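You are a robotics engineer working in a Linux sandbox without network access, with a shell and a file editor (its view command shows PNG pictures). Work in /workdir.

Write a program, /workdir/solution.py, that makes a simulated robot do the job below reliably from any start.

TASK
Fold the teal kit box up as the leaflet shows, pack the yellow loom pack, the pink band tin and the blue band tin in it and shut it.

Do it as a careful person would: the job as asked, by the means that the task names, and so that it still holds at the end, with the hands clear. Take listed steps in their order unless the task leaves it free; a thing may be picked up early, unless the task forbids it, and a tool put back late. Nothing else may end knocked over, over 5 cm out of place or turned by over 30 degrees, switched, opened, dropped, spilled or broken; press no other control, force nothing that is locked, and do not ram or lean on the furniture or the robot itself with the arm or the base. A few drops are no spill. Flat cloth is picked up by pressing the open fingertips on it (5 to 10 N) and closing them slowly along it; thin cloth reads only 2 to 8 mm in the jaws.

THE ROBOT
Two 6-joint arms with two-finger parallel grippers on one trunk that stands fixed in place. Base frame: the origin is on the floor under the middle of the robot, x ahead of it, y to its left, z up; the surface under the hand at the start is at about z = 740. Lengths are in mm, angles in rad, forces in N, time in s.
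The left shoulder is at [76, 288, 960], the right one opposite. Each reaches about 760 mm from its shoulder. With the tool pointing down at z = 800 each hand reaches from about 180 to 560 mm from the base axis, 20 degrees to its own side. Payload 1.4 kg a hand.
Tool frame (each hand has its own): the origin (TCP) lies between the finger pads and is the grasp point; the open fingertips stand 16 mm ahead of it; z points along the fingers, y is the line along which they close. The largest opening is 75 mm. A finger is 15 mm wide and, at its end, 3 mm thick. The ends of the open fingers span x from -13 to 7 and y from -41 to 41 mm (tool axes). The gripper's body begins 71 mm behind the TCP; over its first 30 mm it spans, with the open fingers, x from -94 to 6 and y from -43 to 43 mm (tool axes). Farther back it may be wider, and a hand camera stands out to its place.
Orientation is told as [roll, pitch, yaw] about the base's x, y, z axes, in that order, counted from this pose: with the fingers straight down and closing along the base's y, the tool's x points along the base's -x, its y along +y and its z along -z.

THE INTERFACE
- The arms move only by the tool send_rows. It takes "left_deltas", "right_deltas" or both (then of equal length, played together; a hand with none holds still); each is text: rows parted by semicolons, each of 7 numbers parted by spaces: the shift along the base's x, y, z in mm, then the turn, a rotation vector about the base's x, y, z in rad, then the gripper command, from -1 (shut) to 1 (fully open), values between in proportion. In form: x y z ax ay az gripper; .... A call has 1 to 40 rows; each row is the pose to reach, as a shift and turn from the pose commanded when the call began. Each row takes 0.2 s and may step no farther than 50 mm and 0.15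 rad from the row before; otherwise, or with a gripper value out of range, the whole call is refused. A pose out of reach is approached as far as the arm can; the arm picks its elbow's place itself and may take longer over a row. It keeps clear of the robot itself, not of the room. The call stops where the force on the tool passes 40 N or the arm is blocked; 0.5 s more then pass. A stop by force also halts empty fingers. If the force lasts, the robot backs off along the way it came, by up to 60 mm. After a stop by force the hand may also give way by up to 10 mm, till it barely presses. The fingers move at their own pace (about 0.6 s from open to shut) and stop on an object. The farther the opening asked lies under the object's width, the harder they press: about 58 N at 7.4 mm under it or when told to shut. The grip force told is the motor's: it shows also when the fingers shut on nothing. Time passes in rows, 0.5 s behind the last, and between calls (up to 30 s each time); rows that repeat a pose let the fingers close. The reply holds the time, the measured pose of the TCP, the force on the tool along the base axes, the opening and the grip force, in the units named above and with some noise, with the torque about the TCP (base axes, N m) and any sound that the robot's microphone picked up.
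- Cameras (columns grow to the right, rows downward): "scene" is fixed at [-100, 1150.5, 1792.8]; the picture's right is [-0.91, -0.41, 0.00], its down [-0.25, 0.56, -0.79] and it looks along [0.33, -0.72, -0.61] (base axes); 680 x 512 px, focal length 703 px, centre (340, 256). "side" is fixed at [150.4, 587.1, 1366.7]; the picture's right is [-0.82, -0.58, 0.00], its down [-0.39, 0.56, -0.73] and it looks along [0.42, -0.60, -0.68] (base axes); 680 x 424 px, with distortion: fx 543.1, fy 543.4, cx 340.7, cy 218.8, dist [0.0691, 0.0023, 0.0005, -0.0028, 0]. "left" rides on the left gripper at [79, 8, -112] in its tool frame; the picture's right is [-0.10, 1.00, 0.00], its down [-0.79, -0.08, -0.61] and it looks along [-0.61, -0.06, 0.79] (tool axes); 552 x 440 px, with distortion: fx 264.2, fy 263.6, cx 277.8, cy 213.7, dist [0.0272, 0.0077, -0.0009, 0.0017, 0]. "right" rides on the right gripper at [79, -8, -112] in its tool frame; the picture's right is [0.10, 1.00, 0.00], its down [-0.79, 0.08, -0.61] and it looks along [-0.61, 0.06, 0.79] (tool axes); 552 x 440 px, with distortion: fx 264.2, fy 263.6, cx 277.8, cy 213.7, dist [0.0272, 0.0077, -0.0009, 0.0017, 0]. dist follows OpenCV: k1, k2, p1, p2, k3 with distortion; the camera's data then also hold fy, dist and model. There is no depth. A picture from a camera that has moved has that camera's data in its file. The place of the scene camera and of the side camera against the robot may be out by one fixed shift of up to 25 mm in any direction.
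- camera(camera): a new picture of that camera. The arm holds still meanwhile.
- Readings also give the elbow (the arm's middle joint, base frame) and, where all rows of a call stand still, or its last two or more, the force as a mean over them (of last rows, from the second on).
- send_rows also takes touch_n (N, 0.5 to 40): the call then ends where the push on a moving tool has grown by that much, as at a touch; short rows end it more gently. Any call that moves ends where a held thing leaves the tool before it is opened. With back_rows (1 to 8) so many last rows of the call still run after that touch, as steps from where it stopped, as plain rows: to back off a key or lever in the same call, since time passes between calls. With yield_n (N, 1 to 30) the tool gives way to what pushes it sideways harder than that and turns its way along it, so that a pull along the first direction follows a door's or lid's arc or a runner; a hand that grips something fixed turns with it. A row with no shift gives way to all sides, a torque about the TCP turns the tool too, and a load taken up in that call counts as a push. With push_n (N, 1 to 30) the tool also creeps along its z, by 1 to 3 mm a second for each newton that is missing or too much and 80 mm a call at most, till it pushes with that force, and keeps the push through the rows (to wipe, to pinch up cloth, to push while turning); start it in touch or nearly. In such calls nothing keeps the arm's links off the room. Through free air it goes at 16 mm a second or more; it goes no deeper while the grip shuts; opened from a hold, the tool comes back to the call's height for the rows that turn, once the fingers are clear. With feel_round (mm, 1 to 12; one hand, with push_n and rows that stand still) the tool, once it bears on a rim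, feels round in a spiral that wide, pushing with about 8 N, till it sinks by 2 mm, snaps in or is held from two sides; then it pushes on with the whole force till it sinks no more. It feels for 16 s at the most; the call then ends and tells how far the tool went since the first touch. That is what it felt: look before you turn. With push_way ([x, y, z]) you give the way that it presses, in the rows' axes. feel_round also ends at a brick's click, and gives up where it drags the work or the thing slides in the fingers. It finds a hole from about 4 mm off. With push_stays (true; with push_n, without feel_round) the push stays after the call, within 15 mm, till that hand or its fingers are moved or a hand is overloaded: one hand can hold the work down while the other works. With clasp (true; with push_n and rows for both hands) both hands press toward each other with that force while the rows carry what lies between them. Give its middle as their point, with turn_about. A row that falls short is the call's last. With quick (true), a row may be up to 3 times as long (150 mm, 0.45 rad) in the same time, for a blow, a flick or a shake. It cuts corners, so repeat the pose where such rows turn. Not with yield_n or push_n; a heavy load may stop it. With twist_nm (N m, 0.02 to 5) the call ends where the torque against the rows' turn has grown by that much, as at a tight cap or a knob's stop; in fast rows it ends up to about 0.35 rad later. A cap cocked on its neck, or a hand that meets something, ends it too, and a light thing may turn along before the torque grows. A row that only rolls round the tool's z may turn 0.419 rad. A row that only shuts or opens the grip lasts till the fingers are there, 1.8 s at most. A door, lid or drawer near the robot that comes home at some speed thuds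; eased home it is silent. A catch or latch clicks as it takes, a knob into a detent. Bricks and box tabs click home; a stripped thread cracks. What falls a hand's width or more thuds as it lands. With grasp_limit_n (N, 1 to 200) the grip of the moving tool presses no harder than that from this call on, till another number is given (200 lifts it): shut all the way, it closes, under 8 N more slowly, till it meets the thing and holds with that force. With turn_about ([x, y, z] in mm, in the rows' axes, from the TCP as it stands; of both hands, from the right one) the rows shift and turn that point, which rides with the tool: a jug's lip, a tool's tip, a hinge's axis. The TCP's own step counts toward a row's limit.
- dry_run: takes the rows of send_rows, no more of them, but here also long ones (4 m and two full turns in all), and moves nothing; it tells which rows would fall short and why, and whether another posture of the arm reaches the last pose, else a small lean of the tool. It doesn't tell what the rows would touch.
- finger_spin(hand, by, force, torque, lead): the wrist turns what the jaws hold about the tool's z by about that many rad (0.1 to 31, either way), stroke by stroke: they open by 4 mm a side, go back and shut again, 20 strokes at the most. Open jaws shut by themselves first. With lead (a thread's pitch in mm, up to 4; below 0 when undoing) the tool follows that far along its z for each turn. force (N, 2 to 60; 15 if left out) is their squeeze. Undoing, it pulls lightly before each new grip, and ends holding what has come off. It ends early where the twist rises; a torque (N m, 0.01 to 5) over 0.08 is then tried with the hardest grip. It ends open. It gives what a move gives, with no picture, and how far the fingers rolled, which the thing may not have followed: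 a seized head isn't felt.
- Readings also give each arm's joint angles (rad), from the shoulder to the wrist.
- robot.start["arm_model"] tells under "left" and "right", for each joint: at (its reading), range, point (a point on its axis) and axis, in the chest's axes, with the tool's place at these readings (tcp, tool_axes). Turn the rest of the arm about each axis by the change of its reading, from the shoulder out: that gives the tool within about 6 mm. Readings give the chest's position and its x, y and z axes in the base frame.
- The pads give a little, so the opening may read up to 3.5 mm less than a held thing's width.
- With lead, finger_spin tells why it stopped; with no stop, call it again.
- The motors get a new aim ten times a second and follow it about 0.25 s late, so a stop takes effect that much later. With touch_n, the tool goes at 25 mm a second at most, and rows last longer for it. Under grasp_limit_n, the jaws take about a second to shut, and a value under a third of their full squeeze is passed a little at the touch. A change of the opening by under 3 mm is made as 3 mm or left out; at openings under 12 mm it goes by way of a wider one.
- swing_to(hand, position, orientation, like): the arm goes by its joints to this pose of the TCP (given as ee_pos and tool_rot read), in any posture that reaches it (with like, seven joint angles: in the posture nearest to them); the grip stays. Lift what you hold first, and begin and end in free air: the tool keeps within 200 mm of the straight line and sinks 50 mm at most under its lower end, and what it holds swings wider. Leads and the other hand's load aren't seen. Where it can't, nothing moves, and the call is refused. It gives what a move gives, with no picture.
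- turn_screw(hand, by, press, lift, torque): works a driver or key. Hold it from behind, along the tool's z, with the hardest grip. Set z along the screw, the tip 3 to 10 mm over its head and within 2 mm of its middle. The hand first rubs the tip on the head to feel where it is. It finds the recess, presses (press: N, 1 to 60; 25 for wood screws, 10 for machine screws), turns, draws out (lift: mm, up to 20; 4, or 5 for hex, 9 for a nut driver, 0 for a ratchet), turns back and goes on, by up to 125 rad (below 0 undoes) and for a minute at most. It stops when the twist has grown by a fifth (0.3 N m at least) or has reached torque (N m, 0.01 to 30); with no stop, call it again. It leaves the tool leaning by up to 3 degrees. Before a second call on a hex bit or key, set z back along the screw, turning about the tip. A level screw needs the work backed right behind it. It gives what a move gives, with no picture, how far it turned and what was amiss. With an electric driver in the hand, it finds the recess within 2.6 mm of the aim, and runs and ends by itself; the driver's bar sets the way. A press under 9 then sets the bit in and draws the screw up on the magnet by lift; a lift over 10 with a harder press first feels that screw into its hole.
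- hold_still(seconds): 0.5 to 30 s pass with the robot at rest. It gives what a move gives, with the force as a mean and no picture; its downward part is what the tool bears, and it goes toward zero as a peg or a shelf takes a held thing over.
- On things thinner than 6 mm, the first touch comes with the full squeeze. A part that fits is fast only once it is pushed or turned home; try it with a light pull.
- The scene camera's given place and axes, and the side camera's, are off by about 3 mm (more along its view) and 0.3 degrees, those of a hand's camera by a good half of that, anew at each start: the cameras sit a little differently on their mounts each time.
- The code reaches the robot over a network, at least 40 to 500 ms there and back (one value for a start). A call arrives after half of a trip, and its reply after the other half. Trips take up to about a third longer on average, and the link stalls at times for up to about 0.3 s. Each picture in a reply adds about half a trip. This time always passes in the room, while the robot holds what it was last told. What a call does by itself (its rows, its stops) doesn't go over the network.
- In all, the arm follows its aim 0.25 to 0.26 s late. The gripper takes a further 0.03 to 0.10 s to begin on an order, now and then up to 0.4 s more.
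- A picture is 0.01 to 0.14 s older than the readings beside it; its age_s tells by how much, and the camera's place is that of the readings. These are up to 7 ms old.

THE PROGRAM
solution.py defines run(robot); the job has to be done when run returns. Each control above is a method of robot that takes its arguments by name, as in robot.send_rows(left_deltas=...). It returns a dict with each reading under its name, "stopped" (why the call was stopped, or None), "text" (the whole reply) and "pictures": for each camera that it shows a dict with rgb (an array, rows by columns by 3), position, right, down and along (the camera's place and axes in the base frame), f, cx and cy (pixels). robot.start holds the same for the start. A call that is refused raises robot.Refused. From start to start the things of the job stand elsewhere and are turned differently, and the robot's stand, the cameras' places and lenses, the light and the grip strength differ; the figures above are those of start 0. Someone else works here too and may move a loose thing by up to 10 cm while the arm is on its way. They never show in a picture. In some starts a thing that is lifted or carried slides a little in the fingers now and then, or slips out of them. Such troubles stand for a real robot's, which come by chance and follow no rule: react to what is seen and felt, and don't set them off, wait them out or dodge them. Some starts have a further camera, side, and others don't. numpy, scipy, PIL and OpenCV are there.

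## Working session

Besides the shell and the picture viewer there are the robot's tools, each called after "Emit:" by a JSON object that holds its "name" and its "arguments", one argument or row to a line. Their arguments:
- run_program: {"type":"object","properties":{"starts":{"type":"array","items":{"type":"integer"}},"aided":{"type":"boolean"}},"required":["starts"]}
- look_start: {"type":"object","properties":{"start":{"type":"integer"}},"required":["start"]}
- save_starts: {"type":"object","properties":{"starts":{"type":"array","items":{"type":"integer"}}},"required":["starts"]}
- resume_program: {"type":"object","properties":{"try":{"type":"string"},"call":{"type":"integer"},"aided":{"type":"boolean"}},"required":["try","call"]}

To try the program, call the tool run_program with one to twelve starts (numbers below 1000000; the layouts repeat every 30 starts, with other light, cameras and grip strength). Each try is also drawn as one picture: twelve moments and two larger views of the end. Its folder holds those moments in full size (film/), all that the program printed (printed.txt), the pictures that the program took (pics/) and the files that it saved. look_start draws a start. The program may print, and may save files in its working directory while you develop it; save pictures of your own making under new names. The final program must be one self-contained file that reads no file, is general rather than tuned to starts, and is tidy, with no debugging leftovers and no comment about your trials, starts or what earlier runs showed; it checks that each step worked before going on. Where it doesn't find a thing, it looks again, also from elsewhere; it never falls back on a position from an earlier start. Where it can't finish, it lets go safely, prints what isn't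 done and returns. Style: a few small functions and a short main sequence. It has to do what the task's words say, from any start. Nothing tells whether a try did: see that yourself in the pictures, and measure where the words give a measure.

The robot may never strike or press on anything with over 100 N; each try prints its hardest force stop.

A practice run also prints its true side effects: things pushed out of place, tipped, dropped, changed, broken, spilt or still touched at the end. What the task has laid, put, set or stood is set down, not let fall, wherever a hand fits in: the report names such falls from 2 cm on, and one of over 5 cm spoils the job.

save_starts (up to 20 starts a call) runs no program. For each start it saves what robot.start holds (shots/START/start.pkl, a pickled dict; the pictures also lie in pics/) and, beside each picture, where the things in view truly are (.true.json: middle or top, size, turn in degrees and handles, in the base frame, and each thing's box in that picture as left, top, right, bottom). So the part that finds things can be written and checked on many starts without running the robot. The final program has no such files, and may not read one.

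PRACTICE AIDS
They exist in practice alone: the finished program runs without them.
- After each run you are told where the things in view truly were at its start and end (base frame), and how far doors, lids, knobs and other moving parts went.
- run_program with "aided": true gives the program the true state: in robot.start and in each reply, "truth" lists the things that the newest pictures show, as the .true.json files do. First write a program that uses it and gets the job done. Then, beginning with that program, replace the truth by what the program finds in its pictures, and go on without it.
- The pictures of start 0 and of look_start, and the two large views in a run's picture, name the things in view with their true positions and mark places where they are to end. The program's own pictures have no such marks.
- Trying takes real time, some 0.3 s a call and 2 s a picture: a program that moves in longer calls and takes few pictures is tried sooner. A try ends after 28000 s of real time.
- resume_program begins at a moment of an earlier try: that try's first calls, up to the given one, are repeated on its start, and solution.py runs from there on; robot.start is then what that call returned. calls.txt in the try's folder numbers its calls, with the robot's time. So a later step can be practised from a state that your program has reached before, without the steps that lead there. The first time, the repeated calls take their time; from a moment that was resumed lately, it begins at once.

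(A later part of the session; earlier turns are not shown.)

```bash
cd /workdir; cat src/a_core.py src/b_see.py
```

```text
"""Folds the teal kit box, packs the loom pack and the two tins in it and shuts it.

Lengths are in mm and angles in degrees, except for joint angles and rotation vectors (rad).
The box frame lies under the middle of the box's floor: x to the right, y toward the lid, z up.
Hand poses are those of the point between the fingertips, written for the right hand in the box
frame; for the left hand they are mirrored.
"""
import re

import cv2
import numpy as np
from numpy.linalg import inv, norm
from scipy.ndimage import map_coordinates
from scipy.optimize import least_squares
from scipy.spatial.transform import Rotation

LEFT, RIGHT = -1, 1
NAME = {LEFT: "left", RIGHT: "right"}
TABLE = 740.0
CARD = 1.5
FREE = (0, 0, 0)


class Trouble(Exception):
    """A step did not work."""


# ---------------------------------------------------------------- poses

def pose(turn=(0, 0, 0), at=(0, 0, 0)):
    matrix = np.eye(4)
    matrix[:3, :3] = cv2.Rodrigues(np.array(turn, float))[0]
    matrix[:3, 3] = at
    return matrix


def shift(x=0, y=0, z=0):
    return pose(at=(x, y, z))


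def rx(angle):
    return pose((np.radians(angle), 0, 0))


def ry(angle):
    return pose((0, np.radians(angle), 0))


def rz(angle):
    return pose((0, 0, np.radians(angle)))


def sin(angle):
    return np.sin(np.radians(angle))


def cos(angle):
    return np.cos(np.radians(angle))


def heading(frame):
    return np.degrees(np.arctan2(frame[1, 0], frame[0, 0]))


def apply(frame, points):
    return np.asarray(points) @ frame[:3, :3].T + frame[:3, 3]


def difference(a, b):
    """The shift and the rotation vector that lead from pose a to pose b."""
    return b[:3, 3] - a[:3, 3], Rotation.from_matrix(b[:3, :3] @ a[:3, :3].T).as_rotvec()


def blend(a, b, share):
    way, turn = difference(a, b)
    return shift(*(a[:3, 3] + way * share)) @ pose(turn * share) @ shift(*-a[:3, 3]) @ a


def steps(a, b, longest, widest):
    way, turn = difference(a, b)
    return int(max(norm(way) / longest, norm(turn) / widest)) + 1


def hand(x=0, y=0, z=0, yaw=0, out=0, front=0):
    """A hand pose. At yaw 0 the camera is in front and the fingers close along x; at 90 it is
    on the outer side. The hand's body leans outward by `out` and to the front by `front`."""
    return shift(x, y, z) @ ry(out) @ rx(front) @ rz(yaw + 90) @ ry(180)


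def back(target, distance):
    """The same pose, drawn back along the fingers."""
    return target @ shift(0, 0, -distance)


def mirrored(side, target):
    return np.diag([side, 1, 1, 1.0]) @ target @ np.diag([1, side, 1, 1.0])


TIP = shift(0, 0, 16)


# ---------------------------------------------------------------- the arms

class Arm:
    """One arm's kinematics, its calibration and what it was last told."""

    JOINTS = [0, 1, 3, 4, 5, 6]
    STIFFNESS = np.array([80, 80, 80, 10, 10, 10.0])
    FRICTION = np.array([0.18, 0.42, 0.35, 0.055, 0.048, 0.042])
    FARTHEST = 110  # with its command much farther off than this, the arm counts as blocked
    # How far joint zeros, the arm's base and its camera's mount may lie from their stated places.
    SPREAD = np.r_[np.radians([1.5, 1, 1, 4, 3, 3, 0.6, 0.9, 3]), 30, 30, 6, np.radians([0.2] * 3), [1.3] * 3]

    def __init__(self, side, start):
        self.side, self.name = side, NAME[side]
        model, chest = start["arm_model"][self.name], np.array(start["chest position"])
        self.home, self.range, points, axes = (np.array(model[key])[self.JOINTS]
                                               for key in ("at", "range", "point", "axis"))
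        self.points, self.axes = points + chest, axes / norm(axes, axis=1)[:, None]
        self.tool = pose(Rotation.from_matrix(np.array(model["tool_axes"]).T).as_rotvec(), model["tcp"] + chest)
        self.error, self.sightings = np.zeros(18), []
        self.drift, self.told, self.adrift = np.zeros(6), 75.0, False
        self.read(start)
        self.rest(self.reading)

    def chain(self, q):
        """The TCP's pose at joint angles q, and each joint's place and axis."""
        frame, points, axes = np.eye(4), [], []
        for point, axis, angle in zip(self.points, self.axes, q - self.home):
            points.append(apply(frame, point))
            axes.append(frame[:3, :3] @ axis)
            joint = pose(axis * angle)
            joint[:3, 3] = point - joint[:3, :3] @ point
            frame = frame @ joint
        return frame @ self.tool, np.array(points), np.array(axes)

    def solve(self, target, q):
        """Joint angles near q for a TCP pose, and by how much they miss it."""
        for _ in range(40):
            tcp, points, axes = self.chain(q)
            way, turn = difference(tcp, target)
            miss = np.r_[way, 200 * turn]
            if norm(miss) < 0.03:
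                break
            jacobian = np.hstack([np.cross(axes, tcp[:3, 3] - points), 200 * axes]).T
            change = np.linalg.solve(jacobian.T @ jacobian + 25 * np.eye(6), jacobian.T @ miss)
            q = q + change * min(1, 0.4 / np.abs(change).max())
        return q, norm(miss)

    def base(self, error=None):
        error = self.error if error is None else error
        return shift(350, 0, TABLE) @ pose(error[6:9], error[9:12]) @ shift(-350, 0, -TABLE)

    def tcp(self, q, error=None):
        """Where the TCP truly is when the joints read q."""
        error = self.error if error is None else error
        return self.base(error) @ self.chain(q + error[:6])[0]

    def tip(self):
        return self.tcp(self.q) @ TIP

    def reach(self, tip, q, margin=0.01):
        """Joint readings near q that bring the fingertips to a pose, or None."""
        q, miss = self.solve(inv(self.base()) @ tip @ inv(TIP), q + self.error[:6])
        q = q - self.error[:6]
        inside = np.all(q > self.range[:, 0] + margin) and np.all(q < self.range[:, 1] - margin)
        return q if miss < 1 and inside else None

    def levers(self, q):
        """Joint torques per newton at the fingertips."""
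        tcp, points, axes = self.chain(q)
        return np.cross(axes, (tcp @ TIP)[:3, 3] - points) / 1000

    def lag(self, q, push):
        """How far the soft joints must be told beyond q to rest there and push so hard."""
        return (self.levers(q) @ push + self.drift * self.FRICTION) / self.STIFFNESS

    def plan(self, tip, push):
        """Works out the TCP pose to command for the next row."""
        q = self.reach(tip, self.goal)
        if q is None:
            raise Trouble(f"the {self.name} hand cannot reach far enough")
        self.drift = np.clip(self.drift + (q - self.goal) / 0.003, -1, 1)
        self.goal, self.aim, self.push = q, tip, push
        tcp = self.chain(q)[0]
        for _ in range(3):
            self.planned = self.chain(q + self.lag(q, push))[0]
            push = push * min(1, self.FARTHEST / norm(difference(tcp, self.planned)[0] + 1e-6))

    def words(self, command, width):
        """A row as the robot takes it."""
        return " ".join(f"{v:.4f}" for v in np.r_[(*difference(self.command, command), width / 37.5 - 1)])

    def read(self, reply):
        turn = Rotation.from_euler("xyz", reply[self.name + "_tool_rot"]).as_rotvec()
        self.reading = pose(turn, reply[self.name + "_ee_pos"]) @ ry(180)
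        self.q = self.solve(self.reading, np.array(reply[self.name + "_joint angles"])[self.JOINTS])[0]
        self.opening = reply[self.name + "_grip_width"]

    def rest(self, command):
        """Drops what was planned: the next move starts from where the hand is."""
        self.command = self.planned = command
        self.goal, self.aim, self.push, self.width = self.q, self.tip(), np.zeros(3), self.told

    def learn(self, mount, camera):
        """Refits the calibration with one more true pose of the hand's camera; returns the worst misfit."""
        self.sightings.append((self.q, mount, camera))

        def misfit(scaled):
            error, parts = scaled * self.SPREAD, [scaled]
            for q, mount, camera in self.sightings:
                to_tip = inv(mount) @ TIP
                way, turn = difference(self.camera(q, mount, error) @ to_tip, camera @ to_tip)
                parts += [way, 220 * turn]
            return np.concatenate(parts)

        fit = least_squares(misfit, self.error / self.SPREAD, loss="soft_l1", f_scale=2, max_nfev=8)
        self.correct(fit.x * self.SPREAD)
        return np.abs(fit.fun[18:]).max()

    def correct(self, error):
        self.error = error
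        self.aim = self.tcp(self.goal) @ TIP

    def camera(self, q, mount, error=None):
        error = self.error if error is None else error
        return self.tcp(q, error) @ mount @ pose(error[12:15], error[15:])


def leg(arms, goals, step):
    """The rows that lead the arms to their goals: in each, a TCP command and an opening for each arm."""
    goals = dict(zip(arms, goals))
    count = max(max(steps(arm.aim, target, step, 0.1), int(abs(width - arm.width) / 13) + 1, int(norm(push - arm.push) / 2.6) + 1)
                for arm, (target, width, push) in goals.items())
    for left in range(count, 0, -1):
        for arm, (target, width, push) in goals.items():
            arm.width += (width - arm.width) / left
            arm.plan(blend(arm.aim, target, 1 / left), arm.push + (push - arm.push) / left)
        yield {arm: (arm.planned, arm.width) for arm in arms}


def spaced(rows):
    """The same rows, with more put in where a step would be longer than the robot allows."""
    last, fine = {arm: arm.command for arm in rows[0]}, []
    for row in rows:
        parts = max(steps(last[arm], command, 48, 0.145) for arm, (command, _) in row.items())
        fine += [{arm: (blend(last[arm], command, part / parts), width) for arm, (command, width) in row.items()}
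                 for part in range(1, parts + 1)]
        last = {arm: command for arm, (command, _) in row.items()}
    return fine


class Rig:
    """The robot, and what is known of the job: the box's pose and folds, the hand that holds it,
    the sounds heard, the places of the goods and which of them the right hand carries."""

    def __init__(self, robot):
        self.robot = robot
        self.arms = {side: Arm(side, robot.start) for side in NAME}
        self.box, self.folds = np.eye(4), {}
        self.holder, self.heard = None, ""
        self.places, self.load, self.lifted, self.goods_edge = {}, None, set(), 0

    def aim(self, side):
        return mirrored(side, inv(self.box) @ self.arms[side].aim)

    def tip(self, side):
        return mirrored(side, inv(self.box) @ self.arms[side].tip())

    def move(self, side, *keys, step=12, wait=1, **options):
        """Leads a hand through keys: each a pose, or (pose, opening) or (pose, opening, push)."""
        self.together({side: keys}, step, wait, **options)

    def together(self, keys, step=12, wait=1, **options):
        """The same for one or both hands; they arrive at their keys at the same time."""
        arms = [self.arms[side] for side in keys]
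        try:
            rows = [row for goals in zip(*keys.values()) for row in leg(arms, map(self.goal, arms, goals), step)]
            rows += rows[-1:] * wait
            while rows:
                rows = self.send(spaced(rows), options)
        except Trouble:
            for arm in arms:
                arm.rest(arm.command)
            raise

    def goal(self, arm, key):
        """A key's pose, opening and push in the base frame; what it leaves out stays as it is."""
        target, width, push = (*key, None)[:3] if isinstance(key, tuple) else (key, None, None)
        return (self.box @ mirrored(arm.side, target), arm.width if width is None else min(width, 75),
                arm.push if push is None else self.box[:3, :3] @ np.multiply(push, (arm.side, 1, 1)))

    def send(self, rows, options):
        """Plays as many rows as one call takes; returns those that are left."""
        deltas = {arm.name + "_deltas": ";".join(arm.words(*row[arm]) for row in rows[:40]) for arm in rows[0]}
        if "fall short" in self.robot.dry_run(**deltas)["text"]:
            raise Trouble("a move would fall short")
        reply = self.robot.send_rows(**deltas, **options)
        self.heard += reply["text"]
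        stop = re.search(r"row (\d+)", reply["stopped"] or "")
        played = min(int(stop[1]) if stop else 40, len(rows))
        for arm, order in rows[played - 1].items():
            arm.command, arm.told = order
        orders = {arm: (arm.command, arm.told) for arm in self.arms.values()}
        for arm in orders:
            before = arm.reading
            arm.read(reply)
            if reply["stopped"]:
                arm.command, arm.adrift = arm.reading if arm in rows[0] else before, True
        if not reply["stopped"]:
            return rows[played:]
        # Card that slides out from between open fingers ends a call too; the move then simply goes on.
        if any(f"({arm.name} hand): the held thing left" in reply["stopped"] and arm.told > 2 for arm in rows[0]):
            return [{**orders, **row} for row in rows[played - 1:]]
        for arm in orders:
            arm.rest(arm.command)
        raise Trouble(reply["stopped"])

    def anchor(self, side):
        """After a stop the commanded pose is only roughly known: this sets it anew, in free air."""
        arm = self.arms[side]
        if arm.adrift:
            turn = Rotation.from_matrix((arm.command @ ry(180))[:3, :3]).as_euler("xyz")
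            arm.read(self.robot.swing_to(hand=arm.name, position=arm.command[:3, 3].tolist(), orientation=turn.tolist(),
                                         like=np.insert(arm.q, 2, 0).tolist()))
            arm.adrift = False

    def grasp(self, side, force=200):
        """Shuts the fingers with no more than that force; returns the opening."""
        self.move(side, (self.aim(side), 0), wait=3, grasp_limit_n=force)
        for _ in range(4):
            before = self.arms[side].opening
            self.move(side, self.aim(side), wait=0)
            if before - self.arms[side].opening < 0.5:
                break
        return self.arms[side].opening

    def view(self, camera):
        """A new picture of a hand's camera (given by its side) or of a fixed one (by name)."""
        name = NAME.get(camera, camera)
        if camera in NAME:
            self.anchor(camera)
        view = View(self.robot.camera(camera=name)["pictures"][name])
        if camera in NAME:
            arm = self.arms[camera]
            view.mount = inv(arm.reading) @ view.pose
            view.pose = arm.camera(arm.q, view.mount)
        return view


# ---------------------------------------------------------------- the box's shape

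def symmetric(half):
    return half + [(-x, y) for x, y in reversed(half)]


def blank_panels():
    """For each panel of the flat blank: its parent, a point of its crease, its way out, its rim."""
    panels = {
        "floor": (None, (0, 0), (0, 1), symmetric([(85.7, -51), (85.7, 51)])),
        "front": ("floor", (0, -51), (0, -1), symmetric([(7.5, -94), (10.5, -101.2), (83.3, -101.2), (83.3, -51)])),
        "back": ("floor", (0, 51), (0, 1), symmetric([(83.3, 51), (83.3, 100), (77.2, 101)])),
        "lid": ("back", (0, 101), (0, 1), symmetric([(77.2, 101), (77.2, 200.6)])),
        "tuck": ("lid", (0, 200.6), (0, 1), symmetric([(72, 200.6), (72, 228), (65.6, 241.5), (52, 245.8)]))}
    ear = [(83.3, 53), (129.8, 56.7), (129.8, 83.8), (105, 98.3), (83.3, 99.6)]
    wing = [(77.2, 103.5), (86, 106), (96.4, 113), (107.5, 127), (118.5, 146), (118.5, 182), (77.2, 196.5)]
    for side in NAME:
        for name, parent, rim in (
                ("front ear", "front", [(x, -y) for x, y in ear]), ("back ear", "back", ear), ("wing", "lid", wing),
                ("outer", "floor", [(85.7, -52.6), (135.7, -52.6), (135.7, 52.6), (85.7, 52.6)]),
                ("top", ("outer", side), [(135.7, -48.8), (140.4, -48.6), (140.4, 48.6), (135.7, 48.8)]),
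                ("inner", ("top", side), [(140.4, -48.6), (189, -45.7), (189, 45.7), (140.4, 48.6)])):
            rim = [(side * x, y) for x, y in rim]
            panels[name, side] = parent, rim[0], (side, 0), rim
    return panels


def rim_samples(rim, spacing=3.0):
    """Points along a rim, each with the rim's direction and its outward normal."""
    rim = np.array(rim, float)
    sense = np.sign(cv2.contourArea(rim.astype(np.float32), True))
    for a, b in zip(rim, np.roll(rim, -1, 0)):
        along = (b - a) / norm(b - a)
        for t in np.linspace(0, 1, int(norm(b - a) / spacing) + 2)[:-1]:
            yield [*(a + t * (b - a)), 0], [*along, 0], [sense * along[1], -sense * along[0], 0]


PANELS = blank_panels()
RIMS = [np.array(list(rim_samples(panel[3]))) for panel in PANELS.values()]
OWNER = np.concatenate([np.full(len(rim), i) for i, rim in enumerate(RIMS)])
SAMPLES = np.concatenate(RIMS)


def panel_frames(folds):
    frames = {None: shift(z=CARD / 2)}
    for name, (parent, crease, way, _) in PANELS.items():
        turn = np.radians(folds.get(name, 0)) * np.array([way[1], -way[0], 0])
        frames[name] = frames[parent] @ shift(*crease) @ pose(turn) @ shift(*np.negative(crease))
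    return np.array([frames[name] for name in PANELS])


def placed(frames, owner, points):
    return np.einsum("nij,nj->ni", frames[owner, :3, :3], points) + frames[owner, :3, 3]


# ---------------------------------------------------------------- seeing the box

class View:
    """A picture with its camera. `card` is 1 on teal, -1 on the light table and 0 where unsure."""

    def __init__(self, picture):
        self.rgb = picture["rgb"].astype(np.float32)
        axes = np.array([picture["right"], picture["down"], picture["along"]]).T
        self.pose = pose(Rotation.from_matrix(axes).as_rotvec(), picture["position"])
        self.focal = np.array([picture["f"], picture.get("fy", picture["f"])])
        self.centre = np.array([picture["cx"], picture["cy"]])
        self.lens = picture.get("dist", np.zeros(5))
        smooth = cv2.GaussianBlur(self.rgb, (0, 0), 0.8) + 6
        cyan = smooth[..., 1:].mean(2)
        self.teal = (cyan - smooth[..., 0]) / (cyan + smooth[..., 0])
        light = np.clip((smooth[..., 0] - 70) / 25, 0, 1)
        self.card = np.clip((self.teal - 0.15) / 0.08, -light, 1)

    def project(self, points, camera=None):
        local = apply(inv(self.pose if camera is None else camera), points)
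        depth = np.maximum(local[..., 2], 1)
        x, y = np.clip(local[..., 0] / depth, -3, 3), np.clip(local[..., 1] / depth, -3, 3)
        k1, k2, p1, p2, k3 = self.lens
        r = x * x + y * y
        gain = 1 + r * (k1 + r * (k2 + r * k3))
        return np.stack([x * gain + 2 * p1 * x * y + p2 * (r + 2 * x * x),
                         y * gain + 2 * p2 * x * y + p1 * (r + 2 * y * y)], -1) * self.focal + self.centre


def pick(image, pixels, outside=0.0):
    return map_coordinates(image, [pixels[..., 1], pixels[..., 0]], order=1, cval=outside)


def beyond(name, folds):
    """Whether a panel moves with one of these folds."""
    return name is not None and (name in folds or beyond(PANELS[name][0], folds))


def outline(view, box, folds, without=()):
    """The box's silhouette: for each point its panel, its place on that, its pixel and normal."""
    shown = np.array([not beyond(name, without) for name in PANELS])
    frames = box @ panel_frames(folds)
    point, along, outward = SAMPLES[:, 0], SAMPLES[:, 1], SAMPLES[:, 2]
    at, ahead, outside, above = (view.project(placed(frames, OWNER, point + d)) for d in (0, along, outward, (0, 0, 1)))
    normal = (ahead - at)[:, ::-1] * (1, -1)
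    normal /= norm(normal, axis=1)[:, None] + 1e-9
    normal *= np.sign(((outside - at) * normal).sum(1))[:, None]
    face = np.sign(((above - at) * normal).sum(1))[:, None] * CARD / 2
    mask = np.zeros(view.card.shape, np.uint8)
    for index in np.flatnonzero(shown):
        cv2.fillPoly(mask, [np.int32(at[OWNER == index] * 8)], 1, shift=3)
    at = at + face * (above - at)
    keep = np.all([pick(mask, at + d * normal, 1) == 0 for d in (2.5, 5)], 0) & shown[OWNER]
    return OWNER[keep], (point + face * (0, 0, 1))[keep], at[keep], normal[keep]


def agreement(view, box, folds):
    """How many points of the silhouette have card inside and table outside, less those reversed."""
    _, _, at, normal = outline(view, box, folds)
    return (pick(view.card, at - 3 * normal) - pick(view.card, at + 3 * normal)).sum() / 2


def search(view, box, folds, reach, turn, without=()):
    """The best pose of the box on the table within so many mm and degrees of the given one."""
    while reach > 3:
        owner, points, at, normal = outline(view, box, folds, without)
        if len(owner) < 20:
            break
        some = np.linspace(0, len(owner) - 1, 150).astype(int)
        points = placed(panel_frames(folds), owner[some], points[some])
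        count = 21 if reach > 40 else 9
        gap = 2 * reach / (count - 1) * view.focal[0] / norm(view.pose[:3, 3] - box[:3, 3])
        card = cv2.GaussianBlur(view.card, (0, 0), max(gap / 2.5, 1))
        steps = np.linspace(-reach, reach, count)
        ways = np.array([(x, y, 0) for x in steps for y in steps])
        best = []
        for angle in np.linspace(-turn, turn, count):
            pixels = view.project(apply(box @ rz(angle), points) + ways[:, None])
            across = normal[some] * max(gap * 0.6, 2.5)
            score = (pick(card, pixels - across) - pick(card, pixels + across)).sum(1)
            best.append((score.max(), angle, ways[score.argmax()]))
        _, angle, way = max(best, key=lambda each: each[0])
        box = shift(*way) @ box @ rz(angle)
        reach, turn = reach * 2.5 / (count - 1), turn * 3 / (count - 1)
    return box


def edges(view, at, normal, span):
    """Where the picture changes from card to table within `span` pixels of each point."""
    steps = np.arange(-span - 3, span + 3.1, 0.5)
    line = at[:, None] + steps[:, None] * normal[:, None]
    teal, red = pick(view.teal, line, np.nan), pick(view.rgb[..., 0], line, np.nan)
    valid = (teal[:, :-12] - teal[:, 12:] > 0.15) & (red[:, 12:] > red[:, :-12] * 1.6 + 10) & (red[:, 12:] > 70)
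    strength = np.nan_to_num(valid * (red[:, 7:-5] - red[:, 5:-7]))
    best = strength.argmax(1)
    ramp = np.take_along_axis(red, best[:, None] + np.arange(13), 1)
    low, high = ramp[:, :2].mean(1)[:, None], ramp[:, -2:].mean(1)[:, None]
    offset = steps[best] + 6.05 - 0.5 * np.clip((ramp - low) / (high - low + 1e-6), 0, 1).sum(1)
    return at + np.nan_to_num(offset)[:, None] * normal, (strength.max(1) > 8) & np.isfinite(offset)


def refine(view, box, folds, loose=(), camera_spread=(0.004, 1.2), box_spread=20.0):
    """Fits the camera's pose, the box's pose and the loose folds to the edges in the picture.
    Returns them with the number of edge points that agree."""
    spread = np.r_[np.repeat(camera_spread, 3), box_spread, box_spread, box_spread / 2, [15] * len(loose)]
    start, scaled, agreeing = view.pose, np.zeros(len(spread)), 0

    def state(scaled):
        x = scaled * spread
        angles = {**folds, **{name: folds.get(name, 0) + d for name, d in zip(loose, x[9:])}}
        return start @ pose(x[:3], x[3:6]), box @ shift(x[6], x[7]) @ rz(x[8]), angles

    for span in (12, 7, 4, 2):
        view.pose, *shape = state(scaled)
        owner, points, at, normal = outline(view, *shape)
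        target, found = edges(view, at, normal, span)
        if found.sum() < 25:
            agreeing = 0
            break
        owner, points, target, normal = owner[found], points[found], target[found], normal[found]

        def misfit(scaled):
            camera, place, angles = state(scaled)
            pixels = view.project(placed(place @ panel_frames(angles), owner, points), camera)
            off, soft = ((pixels - target) * normal).sum(1), max(span / 5, 0.5)
            return np.r_[np.sign(off) * np.sqrt(np.log1p((off / soft) ** 2)) * 0.4, scaled]

        fit = least_squares(misfit, scaled, method="lm", max_nfev=12 * len(scaled))
        scaled, agreeing = fit.x, int((np.abs(fit.fun[:len(owner)]) < 0.55).sum())
    view.pose = start
    return (*state(scaled), agreeing)
```

```bash
cd /workdir; cat src/c_survey.py src/d_hands.py src/e_walls.py
```

```text
# ---------------------------------------------------------------- finding the blank

def spot(x, y, turn=0):
    """A box frame at a place on the table, turned by so much from facing the robot."""
    return shift(x, y, TABLE) @ rz(turn - 90)


def seen_from(rig, side, frame):
    """Turns hand poses in another box frame into poses in the present one."""
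    flip = np.diag([side, 1, 1, 1.0])
    return flip @ inv(rig.box) @ frame @ flip


def stand_aside(rig, *sides):
    keys = {}
    for side in sides:
        frame = spot(330, np.clip(rig.box[1, 3], 0, 200))
        keys[side] = [(seen_from(rig, side, frame) @ hand(260, -20, 170, 30, 5, 15), None, FREE)]
    rig.together(keys, step=40, wait=0)


def locate(rig, view, *loose, reach=110):
    """Finds the box anew in a picture and measures the loose folds; tells whether it is seen clearly."""
    fits = []
    for box in (rig.box, *(search(view, rig.box, rig.folds, reach, 25, without) for without in {(), loose})):
        folds = dict(rig.folds)
        for name in loose:
            folds[name] = max(range(-50, 140, 3), key=lambda angle: agreement(view, box, {**folds, name: angle}))
        fits.append(refine(view, box, folds, loose))
    _, box, folds, agreeing = max(fits, key=lambda fit: fit[3])
    if DEBUG: print('agreeing', agreeing, end='')
    if agreeing > 115:
        rig.box, rig.folds = box, folds
    return agreeing > 115


def look(rig, side, *loose):
    """Looks at the box with a hand's camera, if need be from a second place."""
    for place, reach in (((75, -40, 165, 25, 12, 20), 110), ((130, -20, 175, 45, 20, 20), 170)):
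        frame = spot(np.clip(rig.box[0, 3], 365, 400), rig.box[1, 3])
        rig.move(side, (seen_from(rig, side, frame) @ hand(*place), 0, FREE), step=35, wait=2)
        if locate(rig, rig.view(side), *loose, reach=reach):
            return
    raise Trouble("the box is not seen clearly")


def find_blank(rig, views):
    """Takes the blank's rough pose from the picture that shows it best."""
    found = [(search(view, spot(360, 130), {}, 240, 60), view) for view in views]
    box, view = max(found, key=lambda each: agreement(each[1], each[0], {}))
    seen = agreement(view, box, {}) > 220
    rig.box = box if seen else spot(360, 130)
    return seen


def calibrate(rig, side):
    """Looks at the blank from several postures to learn where the hand truly is."""
    arm, misfit = rig.arms[side], 0
    frame = spot(np.clip(rig.box[0, 3] + 40, 365, 390), np.clip(rig.box[1, 3], 40, 160 if side == LEFT else 110))
    for x, y, z, *turns in ((75, -40, 165, 25, 12, 20), (30, -30, 120, 0, 0, 15), (90, -20, 85, -10, 40, 5),
                            (30, 0, 70, 10, 0, 28), (60, -20, 110, 45, -5, 15), (110, 10, 80, 50, 25, 22),
                            (130, 30, 110, 90, 10, 10), (100, 0, 70, 90, 38, 10), (70, 20, 70, 70, 15, -8)):
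        rig.move(side, (seen_from(rig, side, frame) @ hand(x, y, z, *turns), 30), step=35, wait=2)
        view = rig.view(side)
        view.pose = rig.box @ inv(search(view, rig.box, {}, 40 if arm.sightings else 90, 10)) @ view.pose
        camera, _, _, agreeing = refine(view, rig.box, {}, camera_spread=(0.05, 15), box_spread=0.01)
        if agreeing > 110:
            misfit = arm.learn(view.mount, camera)
    stand_aside(rig, side)
    if DEBUG: print('calibrated', side, len(arm.sightings), round(misfit, 1))
    return len(arm.sightings) >= 6 and misfit < 12


def survey(rig):
    """Finds the blank and calibrates both arms on it; begins anew if it did not lie still meanwhile."""
    views = [View(picture) for picture in rig.robot.start["pictures"].values()]
    for _ in range(4):
        seen = find_blank(rig, views)
        stand_aside(rig, LEFT, RIGHT)
        if seen and calibrate(rig, LEFT) and calibrate(rig, RIGHT):
            # The box was only roughly found: what both arms agree on as their offset is rather the box's.
            common = np.zeros(18)
            common[8:11] = np.mean([arm.error[8:11] for arm in rig.arms.values()], 0)
            rig.box = before = inv(rig.arms[LEFT].base(common)) @ rig.box
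            for arm in rig.arms.values():
                arm.correct(arm.error - common)
            look(rig, LEFT)
            if DEBUG: print('still', difference(before, rig.box)[0])
            if steps(before, rig.box, 7, 0.05) == 1:
                return
        stand_aside(rig, LEFT, RIGHT)
        for arm in rig.arms.values():
            arm.sightings = []
            arm.correct(np.zeros(18))
        views = [rig.view(name) for name in rig.robot.start["pictures"]]
    raise Trouble("the flat box was not seen clearly")


# ---------------------------------------------------------------- holding and moving the box

READY = (190, -25, 110, 50, 25, 12)


def lowest(target, width=0):
    """How far the lowest corner of the fingertips lies under the point between them."""
    return -min((target[:3, :3] @ (x, y, 0))[2] for x in (-5, 6) for y in (-3 - width / 2, 3 + width / 2))


def on_card(target, width=0):
    return shift(z=CARD + lowest(target, width) - 1) @ target


def press(rig, target, width, force):
    """Sets the right hand's fingertips down and presses."""
    rig.move(RIGHT, (back(shift(z=35) @ target, 55), width, FREE), shift(z=12) @ target, step=30, wait=0)
    rig.move(RIGHT, target, (target, None, (0, 0, -1.5)), (target, None, (0, 0, -force)), step=5)


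def press_on(rig, x, y):
    """Holds flat card down with two fingertips, the right hand leaning out of the other's way."""
    turn = np.interp(rig.box[:2, 3].sum(), (500, 620), (0, -25))
    press(rig, on_card(shift(x, y) @ rz(turn) @ hand(yaw=90, out=38), 64), 64, 18)


def lift_off(rig, *sides):
    rig.together({side: [(rig.aim(side), None, FREE), shift(z=12) @ rig.aim(side),
                         back(shift(z=45) @ rig.aim(side), 25)] for side in sides}, step=25, wait=0)


def drag(rig, goal, sides=(LEFT, RIGHT), force=5):
    """Slides the open blank to a new place under the fingertips."""
    starts, ends, far = {}, {}, np.clip((rig.box[0, 3] - 290) / 100, 0, 1)
    for side in sides:
        turned = seen_from(rig, side, spot(0, 0)) @ hand(yaw=75, out=28, front=12 * far)
        turned[:3, 3] = 0
        place = (112 - side * np.interp(rig.box[1, 3], (90, 170), (30, 0)), 25 - 35 * far, 0)
        starts[side] = shift(*place) @ on_card(turned)
        ends[side] = shift(*apply(seen_from(rig, side, goal), place)) @ on_card(turned)
    rig.together({side: [(back(at, 70), 0, FREE), shift(z=12) @ at] for side, at in starts.items()}, step=30, wait=0)
    rig.together({side: [at, (at, None, (0, 0, -1.5)), (at, None, (0, 0, -force))] for side, at in starts.items()}, step=5)
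    keys = {}
    for side in sides:
        way, off = ends[side][:3, 3] - starts[side][:3, 3], rig.tip(side)[:3, 3] - starts[side][:3, 3]
        off, push = shift(*off[:2]), force * (0.36 * way / max(norm(way), 5) - (0, 0, 1))
        keys[side] = [(off @ starts[side], None, push), off @ ends[side]]
    rig.together(keys, step=12)
    rig.box = goal
    for side in sides:
        rig.arms[side].aim = rig.arms[side].tip()
    lift_off(rig, *sides)


def free_blank(rig):
    """The goods' board may lie on the blank's flap: holds the board and draws the blank away from it."""
    find_goods(rig, *GOODS)
    first, middle, last = sorted((place[:2, 3] for place in rig.places.values()), key=lambda at: at[1])
    across = (last - first)[::-1] * (48, -48) / norm(last - first)
    beside = min((at + way for at in (first, middle, last) for way in (across, -across)),
                 key=lambda at: at[1] + 2 * max(abs(at[0] - 385), 65))

    for _ in range(3):
        gap = apply(rig.box, SAMPLES[:, 0])[:, 1].min() - last[1]
        if gap > 72:
            rig.goods_edge = last[1]
            return stand_aside(rig, RIGHT)
        press(rig, inv(rig.box) @ spot(*beside) @ hand(z=BOARD + 3, front=15), 0, 2.5)
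        drag(rig, shift(0, 92 - gap) @ rig.box, [LEFT], 17)
        lift_off(rig, RIGHT)
        look(rig, LEFT)
    raise Trouble("the flat box did not come free of the board")


def bring(rig, goal):
    """Drags the blank till it is seen to lie near the goal."""
    for _ in range(3):
        if steps(rig.box, goal, 20, 0.1) == 1:
            break
        drag(rig, goal)
        look(rig, LEFT)


def clamp(rig, side, grip):
    """Shuts the fingers on the front wall and presses the box on the table."""
    rig.move(side, (grip, 0), (grip, None, FREE), wait=2)
    if not 0.5 < rig.arms[side].opening < 3:
        raise Trouble("the front wall is not between the fingers")
    rig.move(side, (grip, None, (0, 0, -15)))
    rig.holder = side


def let_go(rig):
    side, rig.holder = rig.holder, None
    if side:
        aim = rig.aim(side)
        rig.move(side, (aim, None, FREE), (aim, rig.arms[side].opening + 18), aim, back(aim, 55), hand(*READY), step=20, wait=0)


def hold(rig, side):
    """Takes the box by its upright front wall."""
    if rig.holder != side:
        let_go(rig)
        rig.move(-side, hand(*READY), step=30, wait=0)
        look(rig, side)
        grip = hand(47, -51, 38, 90, 48)
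        rig.move(side, (back(shift(z=40) @ grip, 30), 30, FREE), back(grip, 35), grip, step=20, wait=0)
        clamp(rig, side, grip)


def carry(rig, goal, *helpers):
    """Moves the held box just clear of the table."""
    keys = {}
    for side in (rig.holder, *helpers):
        grip = rig.aim(side)
        moved = seen_from(rig, side, goal) @ grip
        keys[side] = [(grip, None, FREE), shift(z=3) @ grip, shift(z=3) @ moved, moved,
                      (moved, None, (0, 0, -15 * (side == rig.holder)))]
    rig.together(keys, wait=2)
    rig.box = goal


def withdraw(rig):
    """After a trouble: the holding hand presses the box down again, the others draw back."""
    if rig.holder and rig.arms[rig.holder].opening < 0.5:
        rig.holder = None
    if rig.load and rig.arms[RIGHT].opening < GOODS[rig.load][3] - 8:
        rig.load = None
    for side, arm in rig.arms.items():
        aim = rig.aim(side)
        if side == rig.holder:
            rig.move(side, (shift(z=37 - aim[2, 3]) @ aim, 0, (0, 0, -15)))
        elif aim[2, 3] < 160:
            width = 0 if side == RIGHT and rig.load else arm.opening + 18
            rig.move(side, (aim, width, FREE), aim, back(aim, 20), shift(z=max(85 - aim[2, 3], 20)) @ back(aim, 45), wait=0)
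    for side in NAME:
        if side != rig.holder:
            rig.move(side, hand(*READY), step=25, wait=0)
            stand_aside(rig, side)


# ---------------------------------------------------------------- the front and back walls

def flip(rig, crease, y, length, grip):
    """Raises a flat flap on the left by the grip of one finger pad on its edge, and pinches it.
    The hand is turned so that the pad meets the edge with its lowest corner."""
    turned = hand(yaw=-12, out=4, front=3.5)

    def pad(reach, height):
        return shift(crease + reach, y, height + lowest(turned)) @ turned @ shift(0, 27.5)

    def lead(*keys, step=4):
        """The right hand, which holds the card down, pushes against the left so that the card stays."""
        holding = [(rig.aim(RIGHT), None, (push[0] / 2, 0, -18)) for _, _, push in keys]
        rig.together({LEFT: keys, RIGHT: holding}, step)

    def stroke(force):
        rig.move(LEFT, (pad(length + 10, 12), 55, FREE), step=20, wait=0)
        rig.move(LEFT, pad(length + 9, 1), (pad(length + 8, -1), None, (0, 0, -2)), step=4)
        table = (rig.tip(LEFT) - pad(0, 0))[2, 3]

        def arc(angle, force, under=0):
            across = min(angle / 10, 1.5)
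            push = (-force * cos(angle) - across * sin(angle), 0, across * cos(angle) - force * sin(angle))
            return pad(length * cos(angle), table + length * sin(angle) - under), None, push

        lead((pad(length, table), None, (-2, 0, -2)), (pad(length, table), None, (-force, 0, -2)))
        off = -3 - (rig.tip(LEFT) - pad(length, 0))[0, 3]
        rig.box = rig.box @ shift(off * (abs(off) < 9))
        lead(arc(0, force), arc(15, force), arc(32, force))
        return arc(45, 4, 2), arc(58, 2, 4), arc(72, 1, 9)

    for force in (9, 11):
        rig.move(LEFT, (pad(length + 10, 50), 55, FREE), step=35, wait=0)
        # The first stroke only sets the edge off the table, so that the second takes it higher on the pad.
        stroke(force)
        lead((pad(length, 22), None, FREE), step=12)
        lead(*stroke(force - 2), step=5)
        lead((shift(-15) @ grip, None, FREE), (grip, 4, FREE), (grip, 0, FREE), (grip, 0, FREE), step=7)
        if 0.5 < rig.arms[LEFT].opening < 3:
            return
    raise Trouble("a flap did not come off the table")


def drop_flap(rig):
    aim = rig.aim(LEFT)
    rig.move(LEFT, (aim, None, FREE), (shift(14) @ aim, 50), back(shift(25) @ aim, 45), wait=0)


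def start_back_wall(rig, goal):
    """Lifts the lid by a wing, takes the box to `goal` and there bends the back wall half way up."""
    grip = hand(77.2, 158, 20, 0, 6, 0)

    def held(wall, lid):
        return shift(0, 51 + 50 * cos(wall), 50 * sin(wall)) @ rx(lid) @ shift(0, -101) @ grip

    press_on(rig, 58, np.interp(rig.box[:2, 3].sum(), (520, 570), (120, 80)))
    flip(rig, 77.2, 168, 41.3, grip)
    rig.folds["wing", LEFT] = 43
    lift_off(rig, RIGHT)
    stand_aside(rig, RIGHT)
    rig.move(LEFT, *[seen_from(rig, LEFT, blend(rig.box, goal, share ** 2)) @ held(15 * share, 56 * share)
                     for share in np.linspace(0, 1, 8)])
    rig.box = goal @ shift(0, -4)
    press_on(rig, 60, -5)
    rig.move(LEFT, (held(45, 56), None, (0, -0.5, 0.5)), (held(65, 56), None, (0, -1.5, 0.5)), (held(85, 56), None, (0, -2.2, 0)))
    rig.move(LEFT, (held(60, 52), None, FREE), held(38, 42), wait=0)
    drop_flap(rig)
    lift_off(rig, RIGHT)


def start_front_wall(rig):
    """Bends the front wall by its ear, far enough for a finger to get behind its edge."""
    grip, crease = hand(83.3, -77, 22, 0, 6, np.interp(rig.box[0, 3], (385, 415), (8, 14))), shift(0, -51)

    def held(wall):
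        return crease @ rx(-wall) @ inv(crease) @ grip

    rig.move(LEFT, hand(140, -20, 110, 0, 6, 6), step=30, wait=0)
    press_on(rig, 60, -5)
    flip(rig, 83.3, -69, 46.5, grip)
    rig.folds["front ear", LEFT] = 45
    rig.move(LEFT, held(14), held(28), held(46), wait=2)
    rig.move(LEFT, held(22), wait=0)
    drop_flap(rig)
    lift_off(rig, RIGHT)


def fold_back_wall(rig):
    """Pushes the back wall so far over that it springs back to upright. The finger starts behind
    the lid, since it would bend the ear if it came behind the wall while that leans back."""
    def finger(y, z, ahead=0, down=0, out=50):
        return hand(64, y, z, 0, out, 3), 0, (0, -ahead, -down)

    rig.move(LEFT, hand(*READY), step=30, wait=0)
    press_on(rig, 155, 0)
    rig.move(LEFT, (hand(180, 100, 70, 0, 35, 20), 0), hand(150, 112, 14, 0, 39, 16), step=25, wait=0)
    rig.move(LEFT, finger(112, 14), finger(105, 35), finger(85, 55, 0.7), finger(60, 65, 1.2), finger(46, 62, 1.5))
    rig.move(LEFT, finger(48, 42, 2.2), finger(38, 40, 2.6), finger(26, 36, 2.8, 1), finger(18, 28, 2.8, 2.5, 44),
             finger(14, 20, 3.8, 6, 30), finger(11, 13, 4.2, 8, 18), step=8)
    for force in range(9, 30):
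        _, y, z = rig.tip(LEFT)[:3, 3]
        if np.degrees(np.arctan2(z, y - 51)) > 152:
            break
        rig.move(LEFT, finger(11, 13, min(3 + force / 7, 5), force, 18))
    rig.move(LEFT, finger(14, 20, 3, 6, 25), finger(16, 28, 1, 2, 40), finger(30, 38), finger(50, 42), finger(72, 40),
             hand(160, 85, 45, 0, 38, 17), wait=0)
    rig.move(LEFT, hand(190, 70, 70, 0, 35, 20), hand(*READY), step=25, wait=0)
    lift_off(rig, RIGHT)
    rig.folds.update({("wing", LEFT): 35, ("front ear", LEFT): 38, ("back ear", LEFT): -20, ("back ear", RIGHT): -20})


def raise_front_wall(rig):
    """Pushes the front wall upright with one finger and takes the box by it."""
    def pad(wall, radius=49, under=10, front=16):
        return hand(52, -51 - radius * cos(wall), radius * sin(wall) - under, 90, 38 + wall / 9, front) @ shift(0, -18)

    rig.move(LEFT, (hand(*READY), 36), step=30, wait=0)
    press(rig, on_card(hand(56, 9, front=42), 44), 44, 15)
    rig.move(LEFT, shift(45, 0, 55) @ pad(15, 62), shift(z=30) @ pad(15, 62), pad(15, 62), step=20, wait=0)
    rig.move(LEFT, *[(pad(wall), None, (0, 1.5, 0.5)) for wall in (18, 30, 45, 60, 72)], (pad(90, 44, 10, 5), None, (0, 2.4, 0)), step=7)
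    rig.folds["front"] = 90
    clamp(rig, LEFT, hand(52, -51, 36, 90, 48))
    lift_off(rig, RIGHT)
```

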